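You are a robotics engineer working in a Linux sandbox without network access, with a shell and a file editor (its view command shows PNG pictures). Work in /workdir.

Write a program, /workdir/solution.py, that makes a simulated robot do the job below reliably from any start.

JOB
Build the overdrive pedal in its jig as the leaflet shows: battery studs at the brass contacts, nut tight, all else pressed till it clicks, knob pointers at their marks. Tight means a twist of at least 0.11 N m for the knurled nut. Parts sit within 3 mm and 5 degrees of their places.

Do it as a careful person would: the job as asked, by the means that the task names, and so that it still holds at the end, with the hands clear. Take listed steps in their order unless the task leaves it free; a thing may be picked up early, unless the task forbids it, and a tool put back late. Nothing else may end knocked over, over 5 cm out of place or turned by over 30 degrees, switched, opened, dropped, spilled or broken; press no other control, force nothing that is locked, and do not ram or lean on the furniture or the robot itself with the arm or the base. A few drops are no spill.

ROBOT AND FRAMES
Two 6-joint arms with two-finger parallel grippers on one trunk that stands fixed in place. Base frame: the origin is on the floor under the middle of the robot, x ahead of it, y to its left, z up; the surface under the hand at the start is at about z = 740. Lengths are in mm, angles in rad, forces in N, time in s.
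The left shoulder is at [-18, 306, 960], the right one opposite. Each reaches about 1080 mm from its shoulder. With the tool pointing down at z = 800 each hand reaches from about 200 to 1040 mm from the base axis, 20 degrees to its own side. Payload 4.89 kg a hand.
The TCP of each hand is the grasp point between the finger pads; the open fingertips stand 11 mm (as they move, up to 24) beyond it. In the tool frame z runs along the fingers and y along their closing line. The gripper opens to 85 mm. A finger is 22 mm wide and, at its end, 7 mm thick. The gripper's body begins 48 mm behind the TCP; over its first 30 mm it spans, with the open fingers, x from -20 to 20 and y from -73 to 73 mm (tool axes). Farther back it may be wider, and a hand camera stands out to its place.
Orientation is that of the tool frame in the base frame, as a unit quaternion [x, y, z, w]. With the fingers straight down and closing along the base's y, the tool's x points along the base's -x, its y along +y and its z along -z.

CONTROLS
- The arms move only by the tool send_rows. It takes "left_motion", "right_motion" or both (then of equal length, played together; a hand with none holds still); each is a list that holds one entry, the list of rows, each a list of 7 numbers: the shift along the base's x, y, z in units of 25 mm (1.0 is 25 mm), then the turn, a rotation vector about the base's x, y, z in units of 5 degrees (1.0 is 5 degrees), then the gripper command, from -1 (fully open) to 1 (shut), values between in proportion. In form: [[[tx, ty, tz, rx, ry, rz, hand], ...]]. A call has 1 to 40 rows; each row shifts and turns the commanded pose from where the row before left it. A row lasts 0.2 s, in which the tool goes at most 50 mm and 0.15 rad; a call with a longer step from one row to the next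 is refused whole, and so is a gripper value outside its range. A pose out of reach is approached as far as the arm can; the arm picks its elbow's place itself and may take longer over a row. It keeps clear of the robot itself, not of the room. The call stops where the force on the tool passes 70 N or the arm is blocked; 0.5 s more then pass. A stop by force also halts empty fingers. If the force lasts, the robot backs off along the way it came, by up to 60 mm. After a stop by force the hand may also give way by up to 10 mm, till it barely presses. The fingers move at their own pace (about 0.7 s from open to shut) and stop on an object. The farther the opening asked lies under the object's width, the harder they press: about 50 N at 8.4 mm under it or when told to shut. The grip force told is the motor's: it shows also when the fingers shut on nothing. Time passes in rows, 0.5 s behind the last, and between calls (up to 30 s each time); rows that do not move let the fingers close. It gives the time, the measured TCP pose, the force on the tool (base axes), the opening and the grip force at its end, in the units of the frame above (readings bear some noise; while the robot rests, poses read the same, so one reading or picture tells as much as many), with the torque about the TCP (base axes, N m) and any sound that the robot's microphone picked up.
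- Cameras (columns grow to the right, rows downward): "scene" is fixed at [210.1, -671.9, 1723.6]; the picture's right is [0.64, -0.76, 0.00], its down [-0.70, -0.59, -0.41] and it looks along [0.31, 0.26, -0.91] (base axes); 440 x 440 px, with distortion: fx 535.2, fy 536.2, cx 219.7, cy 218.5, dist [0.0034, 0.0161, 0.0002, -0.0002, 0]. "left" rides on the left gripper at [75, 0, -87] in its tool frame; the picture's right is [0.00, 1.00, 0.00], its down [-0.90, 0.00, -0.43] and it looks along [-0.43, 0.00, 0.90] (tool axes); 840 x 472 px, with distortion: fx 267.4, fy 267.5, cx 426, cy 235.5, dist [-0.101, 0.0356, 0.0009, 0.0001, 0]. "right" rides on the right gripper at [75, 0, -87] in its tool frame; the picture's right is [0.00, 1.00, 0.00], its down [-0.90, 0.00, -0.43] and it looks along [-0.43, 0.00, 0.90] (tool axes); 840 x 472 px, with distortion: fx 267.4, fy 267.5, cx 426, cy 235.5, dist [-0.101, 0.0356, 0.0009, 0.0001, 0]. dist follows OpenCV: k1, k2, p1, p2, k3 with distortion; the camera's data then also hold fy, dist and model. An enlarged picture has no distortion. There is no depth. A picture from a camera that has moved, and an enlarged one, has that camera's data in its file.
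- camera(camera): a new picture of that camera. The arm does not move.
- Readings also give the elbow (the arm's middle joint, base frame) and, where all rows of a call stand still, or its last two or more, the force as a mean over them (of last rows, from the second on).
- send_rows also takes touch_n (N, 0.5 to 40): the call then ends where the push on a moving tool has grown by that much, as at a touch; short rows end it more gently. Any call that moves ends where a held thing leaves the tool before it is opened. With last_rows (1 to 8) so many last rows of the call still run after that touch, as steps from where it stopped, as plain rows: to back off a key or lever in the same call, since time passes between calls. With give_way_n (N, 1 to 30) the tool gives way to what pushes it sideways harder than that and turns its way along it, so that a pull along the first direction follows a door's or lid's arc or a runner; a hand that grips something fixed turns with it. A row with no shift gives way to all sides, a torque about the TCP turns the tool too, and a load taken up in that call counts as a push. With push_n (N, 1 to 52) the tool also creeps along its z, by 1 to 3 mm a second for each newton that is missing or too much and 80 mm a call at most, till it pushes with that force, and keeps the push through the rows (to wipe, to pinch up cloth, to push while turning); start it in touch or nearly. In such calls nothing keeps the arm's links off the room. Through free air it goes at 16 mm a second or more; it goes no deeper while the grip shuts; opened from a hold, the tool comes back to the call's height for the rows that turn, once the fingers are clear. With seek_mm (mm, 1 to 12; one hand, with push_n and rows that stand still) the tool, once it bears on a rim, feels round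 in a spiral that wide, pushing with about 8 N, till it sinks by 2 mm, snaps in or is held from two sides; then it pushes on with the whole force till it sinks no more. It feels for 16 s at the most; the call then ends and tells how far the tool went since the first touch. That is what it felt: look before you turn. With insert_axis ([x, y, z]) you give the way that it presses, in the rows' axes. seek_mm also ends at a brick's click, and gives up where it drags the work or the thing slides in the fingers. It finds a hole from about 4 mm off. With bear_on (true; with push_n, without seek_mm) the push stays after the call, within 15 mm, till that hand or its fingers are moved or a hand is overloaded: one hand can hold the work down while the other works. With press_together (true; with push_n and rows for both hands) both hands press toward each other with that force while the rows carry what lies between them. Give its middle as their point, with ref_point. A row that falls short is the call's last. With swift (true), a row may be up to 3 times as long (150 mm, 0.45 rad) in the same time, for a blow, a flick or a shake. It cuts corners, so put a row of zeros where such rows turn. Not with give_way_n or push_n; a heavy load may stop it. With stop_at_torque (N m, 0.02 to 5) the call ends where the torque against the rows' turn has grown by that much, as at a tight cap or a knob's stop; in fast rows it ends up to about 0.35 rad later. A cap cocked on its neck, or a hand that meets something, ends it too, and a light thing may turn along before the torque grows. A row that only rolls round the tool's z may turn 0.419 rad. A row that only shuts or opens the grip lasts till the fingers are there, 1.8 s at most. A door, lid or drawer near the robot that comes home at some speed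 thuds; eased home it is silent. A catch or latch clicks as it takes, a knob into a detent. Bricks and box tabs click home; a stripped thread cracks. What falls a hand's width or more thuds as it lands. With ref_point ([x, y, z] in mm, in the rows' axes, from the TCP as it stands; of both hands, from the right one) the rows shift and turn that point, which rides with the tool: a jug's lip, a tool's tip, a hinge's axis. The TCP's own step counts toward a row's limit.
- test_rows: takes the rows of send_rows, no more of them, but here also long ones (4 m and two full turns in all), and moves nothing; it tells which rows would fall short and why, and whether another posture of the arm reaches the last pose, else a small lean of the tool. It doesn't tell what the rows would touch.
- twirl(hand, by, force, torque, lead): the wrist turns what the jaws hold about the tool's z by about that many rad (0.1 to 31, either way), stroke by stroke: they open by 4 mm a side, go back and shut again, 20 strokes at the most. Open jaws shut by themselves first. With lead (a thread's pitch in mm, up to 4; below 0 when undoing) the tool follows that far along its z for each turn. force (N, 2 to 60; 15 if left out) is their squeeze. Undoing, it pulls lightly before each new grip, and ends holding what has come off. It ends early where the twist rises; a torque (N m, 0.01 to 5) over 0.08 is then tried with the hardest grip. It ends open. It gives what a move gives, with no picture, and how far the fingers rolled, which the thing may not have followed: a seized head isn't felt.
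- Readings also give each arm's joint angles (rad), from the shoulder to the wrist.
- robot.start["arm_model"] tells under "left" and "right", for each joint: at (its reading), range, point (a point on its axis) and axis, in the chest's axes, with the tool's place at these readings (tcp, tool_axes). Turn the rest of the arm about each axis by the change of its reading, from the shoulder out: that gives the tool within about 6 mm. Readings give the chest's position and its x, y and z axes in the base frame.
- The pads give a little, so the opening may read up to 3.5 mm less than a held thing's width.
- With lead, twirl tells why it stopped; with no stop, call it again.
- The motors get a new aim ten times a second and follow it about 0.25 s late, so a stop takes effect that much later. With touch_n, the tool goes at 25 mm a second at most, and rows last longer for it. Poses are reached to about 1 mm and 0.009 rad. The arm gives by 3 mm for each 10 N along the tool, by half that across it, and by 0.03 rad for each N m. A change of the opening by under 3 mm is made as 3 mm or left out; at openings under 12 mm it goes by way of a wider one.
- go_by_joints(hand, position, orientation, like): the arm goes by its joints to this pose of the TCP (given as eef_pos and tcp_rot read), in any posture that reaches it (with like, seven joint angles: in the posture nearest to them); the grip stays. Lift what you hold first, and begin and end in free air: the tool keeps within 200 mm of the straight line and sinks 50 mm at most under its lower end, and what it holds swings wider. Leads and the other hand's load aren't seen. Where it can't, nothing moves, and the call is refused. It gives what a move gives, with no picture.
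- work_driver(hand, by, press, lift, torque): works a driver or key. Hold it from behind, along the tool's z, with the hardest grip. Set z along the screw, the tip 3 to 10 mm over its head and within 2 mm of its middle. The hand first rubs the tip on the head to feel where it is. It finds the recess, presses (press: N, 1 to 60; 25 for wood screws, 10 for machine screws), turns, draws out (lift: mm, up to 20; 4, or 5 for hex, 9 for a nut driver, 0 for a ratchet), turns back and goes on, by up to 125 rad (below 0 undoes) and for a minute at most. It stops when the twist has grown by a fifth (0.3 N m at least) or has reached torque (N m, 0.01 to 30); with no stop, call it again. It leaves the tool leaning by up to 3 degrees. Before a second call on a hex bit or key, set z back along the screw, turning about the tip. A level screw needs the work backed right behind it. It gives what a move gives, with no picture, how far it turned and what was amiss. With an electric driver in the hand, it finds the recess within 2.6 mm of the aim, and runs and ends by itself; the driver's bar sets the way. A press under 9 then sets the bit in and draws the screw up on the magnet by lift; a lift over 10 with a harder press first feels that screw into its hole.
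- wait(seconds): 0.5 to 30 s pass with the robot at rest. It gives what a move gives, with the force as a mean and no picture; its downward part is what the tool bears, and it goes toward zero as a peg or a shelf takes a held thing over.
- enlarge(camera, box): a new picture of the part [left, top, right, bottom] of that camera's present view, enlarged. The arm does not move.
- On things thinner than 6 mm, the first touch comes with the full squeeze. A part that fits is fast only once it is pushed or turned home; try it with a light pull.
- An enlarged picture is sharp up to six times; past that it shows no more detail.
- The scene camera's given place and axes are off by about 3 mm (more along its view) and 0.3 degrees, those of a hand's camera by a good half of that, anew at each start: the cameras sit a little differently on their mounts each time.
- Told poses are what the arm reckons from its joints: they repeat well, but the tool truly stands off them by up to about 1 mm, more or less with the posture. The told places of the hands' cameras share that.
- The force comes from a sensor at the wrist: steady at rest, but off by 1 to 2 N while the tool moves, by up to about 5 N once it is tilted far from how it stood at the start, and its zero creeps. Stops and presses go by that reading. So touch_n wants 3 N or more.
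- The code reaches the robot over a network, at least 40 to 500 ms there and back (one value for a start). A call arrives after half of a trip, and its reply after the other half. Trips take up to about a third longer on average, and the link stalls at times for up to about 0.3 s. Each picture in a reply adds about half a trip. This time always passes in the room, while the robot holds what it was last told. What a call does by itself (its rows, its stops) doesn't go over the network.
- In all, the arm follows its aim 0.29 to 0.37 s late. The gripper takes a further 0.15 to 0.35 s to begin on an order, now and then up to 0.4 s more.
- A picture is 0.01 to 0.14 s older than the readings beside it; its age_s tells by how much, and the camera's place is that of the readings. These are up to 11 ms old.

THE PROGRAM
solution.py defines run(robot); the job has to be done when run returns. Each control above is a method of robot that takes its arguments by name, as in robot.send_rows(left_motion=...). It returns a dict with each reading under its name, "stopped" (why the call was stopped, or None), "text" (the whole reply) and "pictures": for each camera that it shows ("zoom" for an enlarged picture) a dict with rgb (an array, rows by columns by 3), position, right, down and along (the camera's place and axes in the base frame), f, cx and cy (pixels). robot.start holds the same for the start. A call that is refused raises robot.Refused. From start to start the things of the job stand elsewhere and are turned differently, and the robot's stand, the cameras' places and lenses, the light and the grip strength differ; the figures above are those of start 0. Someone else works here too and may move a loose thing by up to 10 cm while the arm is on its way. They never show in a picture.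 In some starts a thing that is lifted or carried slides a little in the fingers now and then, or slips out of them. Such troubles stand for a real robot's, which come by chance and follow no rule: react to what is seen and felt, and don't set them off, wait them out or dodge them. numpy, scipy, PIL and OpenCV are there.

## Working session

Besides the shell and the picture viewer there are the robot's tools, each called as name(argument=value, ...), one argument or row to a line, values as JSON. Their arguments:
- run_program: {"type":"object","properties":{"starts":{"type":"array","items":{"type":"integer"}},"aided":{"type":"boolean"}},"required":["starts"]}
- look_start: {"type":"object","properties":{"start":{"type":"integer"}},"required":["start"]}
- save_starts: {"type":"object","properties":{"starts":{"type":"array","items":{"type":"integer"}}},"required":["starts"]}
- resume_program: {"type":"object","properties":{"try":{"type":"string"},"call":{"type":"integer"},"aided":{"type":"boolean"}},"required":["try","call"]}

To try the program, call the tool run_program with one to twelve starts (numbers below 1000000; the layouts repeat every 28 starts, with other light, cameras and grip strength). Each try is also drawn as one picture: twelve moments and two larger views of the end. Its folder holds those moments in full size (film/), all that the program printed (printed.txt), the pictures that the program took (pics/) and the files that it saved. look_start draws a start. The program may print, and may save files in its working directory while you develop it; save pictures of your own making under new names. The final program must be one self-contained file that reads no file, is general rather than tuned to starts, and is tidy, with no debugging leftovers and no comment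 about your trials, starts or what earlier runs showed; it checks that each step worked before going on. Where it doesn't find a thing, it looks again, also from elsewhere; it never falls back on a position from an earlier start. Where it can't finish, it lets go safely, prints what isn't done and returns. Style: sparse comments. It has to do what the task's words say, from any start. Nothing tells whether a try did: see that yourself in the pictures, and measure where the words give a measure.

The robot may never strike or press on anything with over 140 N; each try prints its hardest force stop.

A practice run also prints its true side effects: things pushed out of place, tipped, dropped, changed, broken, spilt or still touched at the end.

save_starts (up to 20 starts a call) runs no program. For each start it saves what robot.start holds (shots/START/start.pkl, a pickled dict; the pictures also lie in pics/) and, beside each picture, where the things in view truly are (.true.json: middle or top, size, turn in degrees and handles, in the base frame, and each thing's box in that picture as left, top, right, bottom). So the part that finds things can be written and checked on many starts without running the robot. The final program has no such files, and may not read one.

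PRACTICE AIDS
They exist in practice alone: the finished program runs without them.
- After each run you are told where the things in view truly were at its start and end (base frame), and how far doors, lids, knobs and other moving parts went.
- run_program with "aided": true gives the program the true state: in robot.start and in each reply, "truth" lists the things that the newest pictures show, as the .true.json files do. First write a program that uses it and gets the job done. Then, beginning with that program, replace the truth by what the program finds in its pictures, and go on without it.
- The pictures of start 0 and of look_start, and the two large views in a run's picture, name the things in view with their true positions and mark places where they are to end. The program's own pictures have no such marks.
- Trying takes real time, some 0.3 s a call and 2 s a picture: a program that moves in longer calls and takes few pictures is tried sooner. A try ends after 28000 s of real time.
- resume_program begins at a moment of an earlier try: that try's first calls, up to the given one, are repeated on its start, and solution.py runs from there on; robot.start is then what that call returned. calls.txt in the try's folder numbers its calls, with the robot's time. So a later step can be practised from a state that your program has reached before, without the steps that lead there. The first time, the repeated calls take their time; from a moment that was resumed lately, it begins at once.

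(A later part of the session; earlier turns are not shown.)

```bash
cd /workdir && cat src/a_geom.py src/b_shape.py src/b_sparts.py
```

```text
"""Builds the overdrive pedal: finds each part with the hand cameras, sets it upright if need be, and fits it."""
import itertools

import cv2
import numpy as np
from scipy import ndimage
from scipy.spatial.transform import Rotation

X, Y, Z = np.eye(3)
DEG = np.pi / 180


class Trouble(Exception):
    """A step did not work out."""


# ---------------------------------------------------------------- poses (4 x 4 matrices)

def unit(v):
    return np.asarray(v, float) / (np.linalg.norm(v) + 1e-12)


def pose(position=(0, 0, 0), rotation=None):
    T = np.eye(4)
    T[:3, 3] = position
    if rotation is not None:
        T[:3, :3] = rotation
    return T


def rot(vector):
    return cv2.Rodrigues(np.asarray(vector, float))[0]


def rotvec(R):
    return Rotation.from_matrix(R[:3, :3]).as_rotvec()


def turn(vector, about=(0, 0, 0)):
    R = rot(vector)
    return pose(about - R @ about, R)


def flat(x, y, z, yaw=0.0):
    return pose((x, y, z), rot(Z * yaw))


def inv(T):
    return pose(-T[:3, :3].T @ T[:3, 3], T[:3, :3].T)


def apply(T, points):
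    return np.asarray(points, float) @ T[:3, :3].T + T[:3, 3]


def shifted(T, by):
    return pose(T[:3, 3] + by, T[:3, :3])


def angle(a, b):
    return float(np.arccos(np.clip(unit(a) @ unit(b), -1, 1)))


def angle_about(axis, a, b):
    return float(np.arctan2(axis @ np.cross(a, b), a @ b - (a @ axis) * (b @ axis)))


def swing(a, b):
    """The smallest rotation that takes direction a to direction b."""
    axis = np.cross(a, b)
    if np.linalg.norm(axis) < 1e-9:
        axis = np.cross(a, X if abs(unit(a)[0]) < 0.9 else Y)
    return rot(unit(axis) * angle(a, b))


def wrap(a):
    return (a + np.pi) % (2 * np.pi) - np.pi


def heading(v):
    return float(np.arctan2(v[1], v[0]))


def level(a):
    return np.array([np.cos(a), np.sin(a), 0.0])


def hand_axes(yaw, lean=0.0):
    """Fingers down, the camera looking toward yaw; a positive lean lowers the camera's side."""
    return rot(Z * yaw) @ rot(-Y * lean) @ np.diag([-1.0, 1.0, -1.0])


# ---------------------------------------------------------------- shapes

class Shape:
    """Boxes and upright cylinders that hide what is behind them, and the edges that pictures show."""

    def __init__(self, step=2.0):
        self.step = step
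        self.boxes, self.rounds, self.flanks = np.zeros((0, 2, 3)), np.zeros((0, 5)), []
        self.points, self.tangents = np.zeros((0, 3)), np.zeros((0, 3))

    def _add(self, points, tangents):
        self.points = np.vstack([self.points, points])
        self.tangents = np.vstack([self.tangents, np.broadcast_to(tangents, points.shape)])
        return self

    def _along(self, length, least):
        count = max(least, int(length / self.step + 0.513))
        return (np.arange(count)[:, None] + 0.5) / count

    def line(self, a, b):
        a, b = np.array(a, float), np.array(b, float)
        return self._add(a + (b - a) * self._along(np.linalg.norm(b - a), 1), unit(b - a))

    def outline(self, corners, z):
        for a, b in zip(corners, corners[1:] + corners[:1]):
            self.line((*a, z), (*b, z))
        return self

    def rectangle(self, xs, ys, z):
        return self.outline([(xs[0], ys[0]), (xs[1], ys[0]), (xs[1], ys[1]), (xs[0], ys[1])], z)

    def circle(self, x, y, r, z):
        a = 2 * np.pi * self._along(2 * np.pi * r, 8)
        return self._add(np.hstack([x + r * np.cos(a), y + r * np.sin(a), z + 0 * a]),
                         np.hstack([-np.sin(a), np.cos(a), 0 * a]))

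    def block(self, xs, ys, zs):
        self.boxes = np.vstack([self.boxes, np.sort(np.transpose([xs, ys, zs]), axis=0)[None]])
        return self

    def box(self, xs, ys, zs, foot=True):
        for x, y in itertools.product(xs, ys):
            self.line((x, y, zs[0]), (x, y, zs[1]))
        if foot:
            self.rectangle(xs, ys, zs[0])
        return self.rectangle(xs, ys, zs[1]).block(xs, ys, zs)

    def cylinder(self, x, y, r, zs, bevel=0.0, foot=True):
        self.rounds = np.vstack([self.rounds, (x, y, r, zs[0], zs[1] - bevel)])
        self.flanks.append((x, y, r, zs[0] + (zs[1] - bevel - zs[0]) * self._along(zs[1] - bevel - zs[0], 1)))
        if foot:
            self.circle(x, y, r, zs[0])
        if bevel:
            self.rounds = np.vstack([self.rounds, (x, y, r - bevel, zs[1] - bevel, zs[1])])
            self.circle(x, y, r - bevel, zs[1])
        return self.circle(x, y, r, zs[1] - bevel)

    def include(self, other, at):
        """Adds another shape, shifted but not turned."""
        x, y, z = at
        self.boxes = np.vstack([self.boxes, other.boxes + at])
        self.rounds = np.vstack([self.rounds, other.rounds + (x, y, 0, z, z)])
        self.flanks += [(a + x, b + y, r, heights + z) for a, b, r, heights in other.flanks]
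        return self._add(other.points + at, other.tangents)

    def edges(self, eye):
        """Edge points and their tangents, with the outlines of the cylinders as seen from eye."""
        points = [self.points]
        for x, y, r, heights in self.flanks:
            dx, dy = eye[0] - x, eye[1] - y
            if np.hypot(dx, dy) > 1.5 * r:
                for side in (-1, 1):
                    a = np.arctan2(dy, dx) + side * np.arccos(r / np.hypot(dx, dy))
                    points.append((x + r * np.cos(a), y + r * np.sin(a), 0) + heights * Z)
        points = np.vstack(points)
        return points, np.vstack([self.tangents, np.tile(Z, (len(points) - len(self.points), 1))])

    def hides(self, points, eye, grow=-0.06):
        ray = eye - points
        ray[np.abs(ray) < 1e-6] = 1e-6
        hidden = np.zeros(len(points), bool)
        if len(self.boxes):
            a = (self.boxes[:, None, 0] - grow - points) / ray
            b = (self.boxes[:, None, 1] + grow - points) / ray
            hidden |= (np.maximum(np.minimum(a, b).max(2), 0) < np.minimum(np.maximum(a, b).min(2), 1)).any(0)
        if len(self.rounds):
            x, y, r, low, high = self.rounds.T[:, :, None]
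            dx, dy, square = points[:, 0] - x, points[:, 1] - y, ray[:, 0] ** 2 + ray[:, 1] ** 2
            middle = -(dx * ray[:, 0] + dy * ray[:, 1]) / square
            half = np.sqrt(np.maximum(middle ** 2 - (dx * dx + dy * dy - (r + grow) ** 2) / square, 0))
            a, b = (low - grow - points[:, 2]) / ray[:, 2], (high + grow - points[:, 2]) / ray[:, 2]
            enter = np.maximum(np.maximum(middle - half, np.minimum(a, b)), 0)
            hidden |= (enter < np.minimum(np.minimum(middle + half, np.maximum(a, b)), 1)).any(0)
        return hidden

    @property
    def bounds(self):
        return self.points.min(0), self.points.max(0)

    @property
    def centre(self):
        return sum(self.bounds) / 2

    def distance(self, points):
        """How far each point is from the solids (from their common box, if far); negative inside."""
        low, high = self.bounds
        result = np.linalg.norm(np.maximum(np.maximum(low - points, points - high), 0), axis=1)
        near = result < 15
        points, gaps = points[near], []
        if len(self.boxes):
            out = np.maximum(self.boxes[:, None, 0] - points, points - self.boxes[:, None, 1])
            gaps.append(np.linalg.norm(np.maximum(out, 0), axis=2) + np.minimum(out.max(2), 0))
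        if len(self.rounds):
            x, y, r, low, high = self.rounds.T[:, :, None]
            a = np.hypot(points[:, 0] - x, points[:, 1] - y) - r
            b = np.maximum(low - points[:, 2], points[:, 2] - high)
            gaps.append(np.hypot(np.maximum(a, 0), np.maximum(b, 0)) + np.minimum(np.maximum(a, b), 0))
        result[near] = np.vstack(gaps).min(0)
        return result


def fingertip(width):
    """How far the fingertips stand beyond the TCP."""
    return float(np.interp(width, [0, 17, 25, 42, 64, 85], [23.5, 23.8, 23.5, 21.6, 17.5, 11.0]))


def gripper_shape(width):
    shape, tip, half = Shape(), fingertip(width), width / 2
    for s in (-1, 1):
        shape.block((-11, 11), (s * half, s * (half + 7.5)), (tip - 38, tip))
        shape.block((-8, 8), (s * half, s * (half + 14)), (tip - 38, tip - 14))
        shape.block((-19, 19), (s * half, s * (half + 32)), (-60, tip - 38))
    return shape.block((-38, 38), (-45, 45), (-150, -50))


def finger_points(width):
    points = [(x, s * (width / 2 + part * (7.5 + 0.42 * up)), fingertip(width) - up)
              for s in (-1, 1) for up in (0, 3, 6, 10, 15, 21, 28, 37) for x in (-11, -5.5, 0, 5.5, 11)
              for part in ((0, 0.5, 1) if up == 0 or abs(x) == 11 else (0, 1))]
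    return np.array(points)


def hand_balls(width):
    """Balls (x, y, z, radius) that fill the hand behind its fingers, with its camera and plug."""
    side = max(width / 2 + 24, 50)
    links = [(x, s * y, z, 10) for s in (-1, 1) for x in (-9, 9)
             for y, z in ((width / 2 + 15, fingertip(width) - 46), (width / 2 + 22, -40), (side, -56), (side, -72))]
    body = [(0, 0, z, 42) for z in (-92, -112, -132, -152)]
    camera = [(x, y, z, 15) for y in (-8, 8) for x, z in ((80, -92), (66, -98), (84, -106), (50, -112))]
    plug = [(x, y, -135, 18) for x in (-45, -58) for y in (-10, 10)]
    return np.array(links + body + camera + plug)


# ---------------------------------------------------------------- the kit
# Jig frame: origin on the mat under the base plate's middle, y toward the knobs, x toward the brass contacts.

TABLE = 740.0
MAT_X, MAT_Y, MAT_THICK = (-330, 330), (-145, 105), 11.0
LEAFLET = (210, 96.5, 265)
SHAFTS = {'red': (-15, 46), 'blue': (15, 46), 'yellow': (0, 20)}
SWITCH = (0, -17.5)


def jig_shape():
    s = Shape(3.0).rectangle((-28, 28), (-63, 63), 4.5).block((-28, 28), (-63, 63), (0, 4.5))
    for a, b in itertools.product((-1, 1), (-1, 1)):
        corner = [(35, 70), (14, 70), (14, 63.8), (28.8, 63.8), (28.8, 47), (35, 47)]
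        s.outline([(a * x, b * y) for x, y in corner], 4.4)
        s.line((a * 35, b * 70, 0), (a * 14, b * 70, 0)).line((a * 35, b * 70, 0), (a * 35, b * 47, 0))
        s.block((a * 14, a * 35), (b * 63.8, b * 70), (0, 4.4)).block((a * 28.8, a * 35), (b * 47, b * 70), (0, 4.4))
        s.cylinder(a * 18, 3 + b * 25, 3.5, (4.5, 12)).cylinder(a * 18, 3 + b * 25, 1.75, (12, 17.8), foot=False)
    for y in (-50.3, -37.4):
        s.box((23.5, 24.9), (y - 3.9, y + 3.9), (4.5, 15.4))
    s.rectangle((-14.9, 14.9), (-53.7, -33.9), 5.1).box((-14.9, 14.9), (-30, -27.2), (4.5, 8.8))
    return s.box((-24.8, -23.6), (-53.7, -33.9), (4.5, 10)).block((-20, 20), (-60.2, -57.6), (4.5, 8.4))


def mat_shape():
    s = Shape(8.0).box(MAT_X, MAT_Y, (-MAT_THICK, 0), foot=False)
    return s.box((-152, -112), (-17, -11), (0, 7)).box((-152, -112), (33, 39), (0, 7))


def leaflet_shape():
    s = Shape(10.0)
    corners = [(-210, -LEAFLET[1], 0), (210, -LEAFLET[1], 0), (210, 0, LEAFLET[2]), (-210, 0, LEAFLET[2])]
    for a, b in zip(corners, corners[1:] + corners[:1]):
        s.line(a, b)
    return s


def board_shape():
    s = Shape(2.5).rectangle((-23, 23), (-26.1, 54.8), 2.1).block((-23, 23), (-26.1, 54.8), (0, 2.1))
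    for a in (-1, 1):
        s.circle(a * 18, -22, 2.35, 2.1).circle(a * 18, 28, 2.35, 2.1).cylinder(a * 19, 15, 2.45, (2.1, 8.3))
    for x, y in SHAFTS.values():
        s.cylinder(x, y, 7.8, (2.1, 17.9), 0.9, foot=False).cylinder(x, y, 3.1, (17.9, 34), 1.1, foot=False)
    s.box((-9, 9), (-26.5, -8.5), (2.1, 18)).box((-10.5, 10.5), (-4.7, 7.3), (2.1, 7.2))
    return s.cylinder(*SWITCH, 5.85, (18, 30.4), 0.9).cylinder(*SWITCH, 4.25, (30.4, 43.1), 1.1, foot=False)


def chip_shape():
    s = Shape(1.2).box((-10, 10), (-4.45, 4.45), (0, 9))
    for x, y in itertools.product(np.arange(-3, 4) * 2.54, (-4.6, 4.6)):
        s.line((x - 0.68, y, 0.9), (x - 0.68, y, 5.2)).line((x + 0.68, y, 0.9), (x + 0.68, y, 5.2))
        s.line((x - 0.68, y, 5.2), (x + 0.68, y, 5.2)).line((x - 0.68, y, 0.9), (x + 0.68, y, 0.9))
    return s


def battery_shape():
    s = Shape(2.0).box((-21.9, 21.9), (-12.85, 12.85), (0.3, 16.4)).line((9.7, -12, 17), (9.7, 12, 17))
    for a in (-1, 1):
        s.line((9.7, a * 13, 1), (9.7, a * 13, 16)).line((a * 1.15 - 0.1, -5, 17), (a * 4.9 - 0.1, 5.2, 17))
    return s


def cover_shape():
    s = Shape(3.0).box((-28, 28), (-63, 63), (0, 28)).circle(*SWITCH, 6.5, 28)
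    for x, y in SHAFTS.values():
        s.circle(x, y, 3.7, 28).circle(x, y, 6, 28).circle(x, y, 10.3, 28)
        s.rectangle((x - 0.85, x + 0.85), (y + 10.3, y + 14.5), 28)
    return s


def nut_shape():
    return Shape(1.2).cylinder(0, 0, 12.5, (0, 9)).circle(0, 0, 6.25, 9).circle(0, 0, 6.25, 0)


def cap_shape():
    return Shape(1.2).cylinder(0, 0, 10.55, (0, 12), 1.2).circle(0, 0, 5.6, 0)


def knob_shape():
    s = Shape(1.2).cylinder(0, 0, 8.15, (0, 15.9), 0.8).circle(0, 0, 8.15, 11.9).circle(0, 0, 4.3, 0)
    s.step = 0.6
    s.rectangle((-1.05, 1.05), (0.4, 8.6), 16.6)
    return s.line((-1.05, 8.6, 3), (-1.05, 8.6, 16.6)).line((1.05, 8.6, 3), (1.05, 8.6, 16.6))
```

```bash
cd /workdir && cat src/c_fit.py src/d_arm.py
```

```text
# ---------------------------------------------------------------- fitting shapes to pictures

def camera_pose(picture):
    axes = np.transpose([picture['right'], picture['down'], picture['along']])
    return pose(picture['position'], Rotation.from_matrix(axes).as_matrix())


def sample(image, uv):
    """Bilinear values of an image at pixel positions (..., 2)."""
    grid = np.asarray(uv, np.float32)
    values = cv2.remap(image, grid if grid.ndim == 3 else grid[None], None, cv2.INTER_LINEAR)
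    return values if grid.ndim == 3 else values[0]


class View:
    """An undistorted picture with the poses of its camera and hand."""

    def __init__(self, picture, camera, tool, width):
        self.rgb, self.f = picture['rgb'], picture['f']
        self.middle = np.array([picture['cx'], picture['cy']]) - 0.5
        self.camera, self.tool, self.gripper = camera, tool, gripper_shape(width)
        self.levels = {}

    @property
    def eye(self):
        return self.camera[:3, 3]

    def project(self, points):
        local = (points - self.eye) @ self.camera[:3, :3]
        depth = np.maximum(local[..., 2], 1.0)
        return local[..., :2] / depth[..., None] * self.f + self.middle, depth

    def rays(self, uv):
        return np.concatenate([(uv - self.middle) / self.f, np.ones_like(uv[..., :1])], -1) @ self.camera[:3, :3].T

    def shows(self, points, others=()):
        uv, _ = self.project(points)
        seen = np.all((uv > 3) & (uv < np.array(self.rgb.shape[1::-1]) - 4), axis=1)
        for shape, T in [(self.gripper, self.tool), *others]:
            back = inv(T)
            seen &= ~shape.hides(apply(back, points), apply(back, self.eye), 0.6)
        return seen

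    def colours(self, points):
        return sample(self.rgb, self.project(points)[0]).astype(float)

    def gradients(self, level):
        """Colour structure tensor at half the size for each level, in units of the picture's grain."""
        if level not in self.levels:
            image = np.log(self.rgb.astype(np.float32) + 30)
            for _ in range(level):
                image = cv2.pyrDown(image)
            image = cv2.GaussianBlur(image, (0, 0), 1.0 if level == 0 else 0.6)
            gx, gy = cv2.Sobel(image, -1, 1, 0) / 8, cv2.Sobel(image, -1, 0, 1) / 8
            tensor = cv2.merge([cv2.transform(g, np.ones((1, 3))) for g in (gx * gx, gx * gy, gy * gy)])
            grain = np.sqrt(np.median(tensor[::3, ::3, 0] + tensor[::3, ::3, 2]))
            self.levels[level] = tensor / (2 * grain + 0.008) ** 2
        return self.levels[level]

    def edge_strength(self, uv, normals, level):
        """From 0 to 1: how clearly an edge with the given normal runs through each pixel position."""
        J = sample(self.gradients(level), uv / 2 ** level)
        nx, ny = normals[:, None, 0], normals[:, None, 1]
        across = np.maximum(J[..., 0] * nx * nx + 2 * J[..., 1] * nx * ny + J[..., 2] * ny * ny, 0)
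        along = np.maximum(J[..., 0] + J[..., 2] - across, 0)
        strength = np.maximum(np.sqrt(across) - 1.5 * np.sqrt(along), 0)
        return strength / (strength + 1.5)


def whole_view(picture, tool, width):
    f, cx, cy = picture['f'], picture['cx'] - 0.5, picture['cy'] - 0.5
    lens, plain = (np.array([[f, 0, cx], [0, fy, cy], [0, 0, 1]]) for fy in (picture.get('fy', f), f))
    rgb = cv2.undistort(picture['rgb'], lens, np.array(picture.get('dist', np.zeros(4))), None, plain)
    return View(dict(picture, rgb=rgb), camera_pose(picture), tool, width)


class Trace:
    """The edges of a shape that one view can see."""

    def __init__(self, view, shape, T, others=(), thin=1):
        eye = apply(inv(T), view.eye)
        points, tangents = (a[::thin] for a in shape.edges(eye))
        steep = np.abs(tangents @ unit(eye - points.mean(0))) > 0.94
        seen = ~steep & ~shape.hides(points, eye) & view.shows(apply(T, points), others)
        self.view, self.points, self.tangents = view, points[seen], tangents[seen]

    def lay(self, T):
        self.world = apply(T, self.points)
        self.uv, depth = self.view.project(self.world)
        self.scale = self.view.f / depth
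        along = self.view.project(self.world + self.tangents @ T[:3, :3].T * 0.1)[0] - self.uv
        self.normals = along[:, ::-1] * (1, -1) / (np.linalg.norm(along, axis=1, keepdims=True) + 1e-9)

    def search(self, T, reach):
        """For each point the offset (mm) to the best edge within reach, and that edge's strength."""
        self.lay(T)
        steps = np.linspace(-reach, reach, 17)
        level = int(np.clip(np.round(np.log2(reach / 8 * self.scale.mean())), 0, 3))
        strength = self.view.edge_strength(
            self.uv[:, None] + self.normals[:, None] * (steps * self.scale[:, None])[..., None], self.normals, level)
        left, mid, right = strength[:, :-2], strength[:, 1:-1], strength[:, 2:]
        peaks = mid * ((mid >= left) & (mid > right))
        best = np.arange(len(mid)), np.argmax(peaks * np.exp(-1.5 * (steps[1:-1] / reach) ** 2), axis=1)
        between = 0.5 * (left[best] - right[best]) / np.minimum(left[best] - 2 * mid[best] + right[best], -1e-6)
        return steps[best[1] + 1] + np.clip(between, -0.5, 0.5) * reach / 8, peaks[best]

    def pull(self):
        """How far each point moves along its normal, in mm, for a shift of the point in space."""
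        local = (self.uv - self.view.middle) / self.view.f
        return np.column_stack([self.normals, -(self.normals * local).sum(1)]) @ self.view.camera[:3, :3].T


def trust(offset, strength, reach):
    return strength ** 2 / (1 + (offset / (0.35 * reach)) ** 2) ** 2


def fit(shape, T, views, reaches, others=(), prior=None, thin=1):
    """Moves a shape onto its edges in the views. prior: a pose, and spreads of shift and turn in the given axes."""
    centre = shape.points.mean(0)
    anchor, spread, axes = prior or (T, (20, 20, 20, 0.4, 0.4, 0.4), np.eye(3))
    frame = np.kron(np.eye(2), axes)
    stiffness = frame @ np.diag(1 / np.square(spread)) @ frame.T
    for reach in reaches:
        traces = [t for t in (Trace(v, shape, T, others, thin) for v in views) if len(t.points) > 3]
        for _ in range(3):
            pivot = apply(T, centre)
            H = stiffness.copy()
            g = stiffness @ np.r_[apply(anchor, centre) - pivot, rotvec(anchor @ inv(T))]
            for trace in traces:
                offset, strength = trace.search(T, reach)
                pull = trace.pull()
                J = np.hstack([pull, np.cross(trace.world - pivot, pull)])
                weighted = J.T * trust(offset, strength, reach * 1.5) * thin / (0.5 * reach) ** 2
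                H += weighted @ J
                g += weighted @ offset
            step = np.linalg.solve(H, g) * 1.2
            T = shifted(turn(step[3:], pivot) @ T, step[:3])
    return T


def support(shape, T, views, others=(), within=0.3):
    """The mean strength of the edges that lie where the shape has them, and how many points were tried."""
    found = [np.zeros(0)]
    for trace in (Trace(v, shape, T, others) for v in views):
        if len(trace.points):
            offset, strength = trace.search(T, 3 * within)
            found.append(strength * np.exp(-0.5 * (offset / within) ** 2))
    found = np.concatenate(found)
    return float(found.sum() / max(len(found), 10)), len(found)


def adjust_mount(shape, T, views, mount):
    """Fits the camera's seat on the hand together with the pose of a shape seen from several sides."""
    change = np.zeros(6)
    stiffness = np.diag(1 / np.square([20, 20, 20, 0.01, 0.01, 0.3, 1.5, 1.5, 1.5, 0.003, 0.003, 0.003]))
    for reach in (4, 4, 4, 3, 3, 2, 2, 2, 1.2, 1.2, 1.2, 0.8, 0.8):
        H, g = stiffness.copy(), -stiffness @ np.r_[np.zeros(3), -rotvec(swing(T[:3, 2], Z)), change]
        for view in views:
            trace = Trace(view, shape, T)
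            if len(trace.points) > 3:
                offset, strength = trace.search(T, reach)
                pull, R = trace.pull(), view.tool[:3, :3]
                J = np.hstack([pull, np.cross(trace.world - T[:3, 3], pull),
                               -pull @ R, -np.cross(trace.world - view.eye, pull) @ R])
                weighted = J.T * trust(offset, strength, reach * 1.5) / max(reach, 1.5) ** 2
                H += weighted @ J
                g += weighted @ offset
        step = np.linalg.solve(H, g)
        T = shifted(turn(step[3:6], T[:3, 3]) @ T, step[:3])
        change += step[6:]
        seat = pose(mount[:3, 3] + change[:3], rot(change[3:]) @ mount[:3, :3])
        for view in views:
            view.camera = view.tool @ seat
    return T, seat


# ---------------------------------------------------------------- arms

class Kinematics:
    """Forward and inverse kinematics of one arm, in the posture family that it starts in."""

    def __init__(self, model, chest):
        real = [i for i, a in enumerate(model['axis']) if np.linalg.norm(a) > 0.5]
        self.points = apply(chest, np.array(model['point'])[real])
        self.axes = np.array([unit(chest[:3, :3] @ model['axis'][i]) for i in real])
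        self.zero = np.array(model['at'])[real]
        self.limits = np.array(model['range'])[real]
        self.tool = chest @ pose(model['tcp'], Rotation.from_matrix(np.transpose(model['tool_axes'])).as_matrix())
        p, a = self.points, self.axes
        self.base = p[0]
        self.wrist = p[5] + a[5] * ((p[4] - p[5]) @ a[5])
        self.offset = (self.wrist - p[0]) @ a[1]
        self.ahead = np.cross(a[1], Z) * np.sign(np.cross(a[1], Z) @ (self.wrist - p[0]))

    def balls(self, T):
        """Balls (x, y, z, radius) along the forearm and wrist."""
        p, n = self.points, self.axes[1]
        line = [p[2] + n * ((p[3] - p[2]) @ n), p[3], p[4], self.wrist, p[5]]
        moved = np.eye(4)
        for i, q in enumerate(self.inverse(T)[:5] - self.zero[:5]):
            moved = moved @ turn(self.axes[i] * q, p[i])
            for k in {2: (0, 1), 3: (2, 3), 4: (4,)}.get(i, ()):
                line[k] = apply(moved, line[k])
        along = [(a + (b - a) * s, 60) for a, b in zip(line[:3], line[1:4]) for s in (0.4, 0.7, 1)]
        return np.array([(*point, radius) for point, radius in along + [((line[3] + line[4]) / 2, 45)]])

    def inverse(self, T):
        p, a, n = self.points, self.axes, self.axes[1]
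        G = T @ inv(self.tool)
        to_wrist = (apply(G, self.wrist) - p[0]) * (1, 1, 0)
        radial = to_wrist @ to_wrist - self.offset ** 2
        if radial < 100 ** 2:
            return None
        q = np.zeros(6)
        q[0] = angle_about(a[0], self.ahead * np.sqrt(radial) + n * self.offset, to_wrist)
        G = turn(-a[0] * q[0], p[0]) @ G
        roll_axis = G[:3, :3] @ a[5]
        if abs(roll_axis @ n) > 0.95:
            return None
        pitch = angle_about(n, np.cross(n, a[5]), np.cross(n, roll_axis))
        rest = rot(-n * pitch) @ G[:3, :3]
        q[4] = angle_about(a[4], a[5], rest @ a[5])
        q[5] = angle_about(a[5], n, rot(-a[4] * q[4]) @ rest @ n)
        goal = apply(G, self.wrist) + rot(n * pitch) @ (p[3] - self.wrist) - p[1]
        upper, fore, goal = (v - n * (v @ n) for v in (p[2] - p[1], p[3] - p[2], goal))
        bend = (goal @ goal - upper @ upper - fore @ fore) / (2 * np.linalg.norm(upper) * np.linalg.norm(fore))
        if abs(bend) > 1:
            return None
        bent = angle_about(n, upper, fore)
        elbow = np.sign(bent) * np.arccos(bend) - bent
        shoulder = angle_about(n, upper + rot(n * elbow) @ fore, goal)
        q[1:4] = np.array([shoulder, elbow, pitch - shoulder - elbow]) * np.sign(a[1:4] @ n)
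        middle = self.limits.mean(axis=1)
        return wrap(q + self.zero - middle) + middle

    def reaches(self, T, slack=1.0):
        q = self.inverse(T)
        margin = np.array([0.1, 0.1, 0.06, 0.1, 0.1, 0.06]) * slack
        return (q is not None and q[2] > 0.2 * slack + 0.1
                and bool(np.all((q > self.limits[:, 0] + margin) & (q < self.limits[:, 1] - margin))))

    def path(self, start, goal, step):
        """Poses along a straight line; the roll goes the way round that the wrist allows."""
        q0, q1 = self.inverse(start), self.inverse(goal)
        lean = rotvec(swing(start[:3, 2], goal[:3, 2]))
        roll = angle_about(goal[:3, 2], rot(lean) @ start[:3, 0], goal[:3, 0])
        if q0 is not None and q1 is not None:
            wanted = (q1[5] - q0[5]) * np.sign(self.axes[5] @ self.tool[:3, 2])
            roll = wanted + wrap(roll - wanted)
        shift = goal[:3, 3] - start[:3, 3]
        count = int(np.ceil(max(np.linalg.norm(shift) / step, np.hypot(np.linalg.norm(lean), roll) / 0.13, 1)))
        return [pose(start[:3, 3] + shift * s, rot(lean * s) @ start[:3, :3] @ rot(Z * roll * s))
                for s in np.arange(1, count + 1) / count]


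class Arm:
    """One arm with its gripper and camera. aim is the commanded pose, tool the measured one."""

    def __init__(self, robot, side, readings):
        self.robot, self.side, self.readings = robot, side, readings
        start = robot.start
        chest = pose(start['chest position'], np.transpose(start['chest axes']))
        self.kin = Kinematics(start['arm_model'][side], chest)
        self.aim = self.tool
        self.grip = -1.0
        self.lens = start['pictures'][side]
        self.told_mount = inv(self.kin.tool) @ camera_pose(self.lens)
        self.mount = self.told_mount
        self.calibrated = False

    @property
    def tool(self):
        R = Rotation.from_quat(self.readings[self.side + '_tcp_rot']).as_matrix()
        return pose(self.readings[self.side + '_eef_pos'], R)

    @property
    def width(self):
        return self.readings[self.side + '_grip_width']

    @property
    def force(self):
        return np.array(self.readings[self.side + '_wrist_force'])

    def call(self, control, **arguments):
        try:
            reply = getattr(self.robot, control)(**arguments)
        except self.robot.Refused as refusal:
            raise Trouble(f'{control} was refused: {refusal}')
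        self.readings.update(reply)
        return reply

    def send(self, poses, **options):
        """Plays a list of poses, each a row; gives the reply of the last call."""
        for first in range(0, len(poses), 40):
            rows = []
            for T in poses[first:first + 40]:
                spin = rotvec(T[:3, :3] @ self.aim[:3, :3].T)
                rows.append([*map(float, (T - self.aim)[:3, 3] / 25), *map(float, spin / (5 * DEG)), self.grip])
                self.aim = T
            reply = self.call('send_rows', **{self.side + '_motion': [rows]}, **options)
            if not self.settle(reply['stopped'] or 'push_n' in options):
                break
        return reply

    def settle(self, afresh):
        """Draws the reckoned aim to what is measured, less the arm's give; tells whether the two agreed."""
        tool, force = self.tool, self.force
        if np.linalg.norm(force) > 3 and (afresh or np.linalg.norm(force) > 8):
            tool = shifted(tool, -0.15 * (force + tool[:3, 2] * (force @ tool[:3, 2])))
        shift, spin = (tool - self.aim)[:3, 3], rotvec(tool @ inv(self.aim))
        agreed = not afresh and np.linalg.norm(shift) < 4 and np.linalg.norm(spin) < 0.05
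        share = 0.6 if agreed else 1.0
        self.aim = pose(self.aim[:3, 3] + share * shift, rot(share * spin) @ self.aim[:3, :3])
        return agreed

    def route(self, goals, step):
        poses = []
        for goal in goals:
            poses += self.kin.path(poses[-1] if poses else self.aim, goal, step)
        return poses

    def move(self, *goals, step=40.0, **options):
        return self.send(self.route(goals, step), **options)

    def set_width(self, width):
        self.grip = float(np.clip(1 - width / 42.5, -1, 1))
        return self.send([self.aim])

    def view(self, point, radius):
        """An enlarged picture of what lies within radius of a point."""
        x, y, depth = apply(inv(self.tool @ self.mount), point)
        lens = self.lens
        r2 = (x * x + y * y) / depth ** 2
        scale = lens['f'] * (1 + lens['dist'][0] * r2 + lens['dist'][1] * r2 * r2) / depth
        half = np.clip(radius * scale * np.sqrt(1 + r2), 36, 230)
        rows, columns = lens['rgb'].shape[:2]
        u = np.clip(lens['cx'] + x * scale, half, columns - half)
        v = np.clip(lens['cy'] + y * scale, half, rows - half)
        box = [int(u - half), int(v - half), int(u + half), int(v + half)]
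        picture = self.call('enlarge', camera=self.side, box=box)['pictures']['zoom']
        tool = camera_pose(picture) @ inv(self.told_mount)
        return View(picture, tool @ self.mount, tool, self.width)

    def eye_at(self, eye, yaw, lean):
        """The tool pose that puts the camera at a point."""
        R = hand_axes(yaw, lean)
        return pose(eye - R @ self.mount[:3, 3], R)
```

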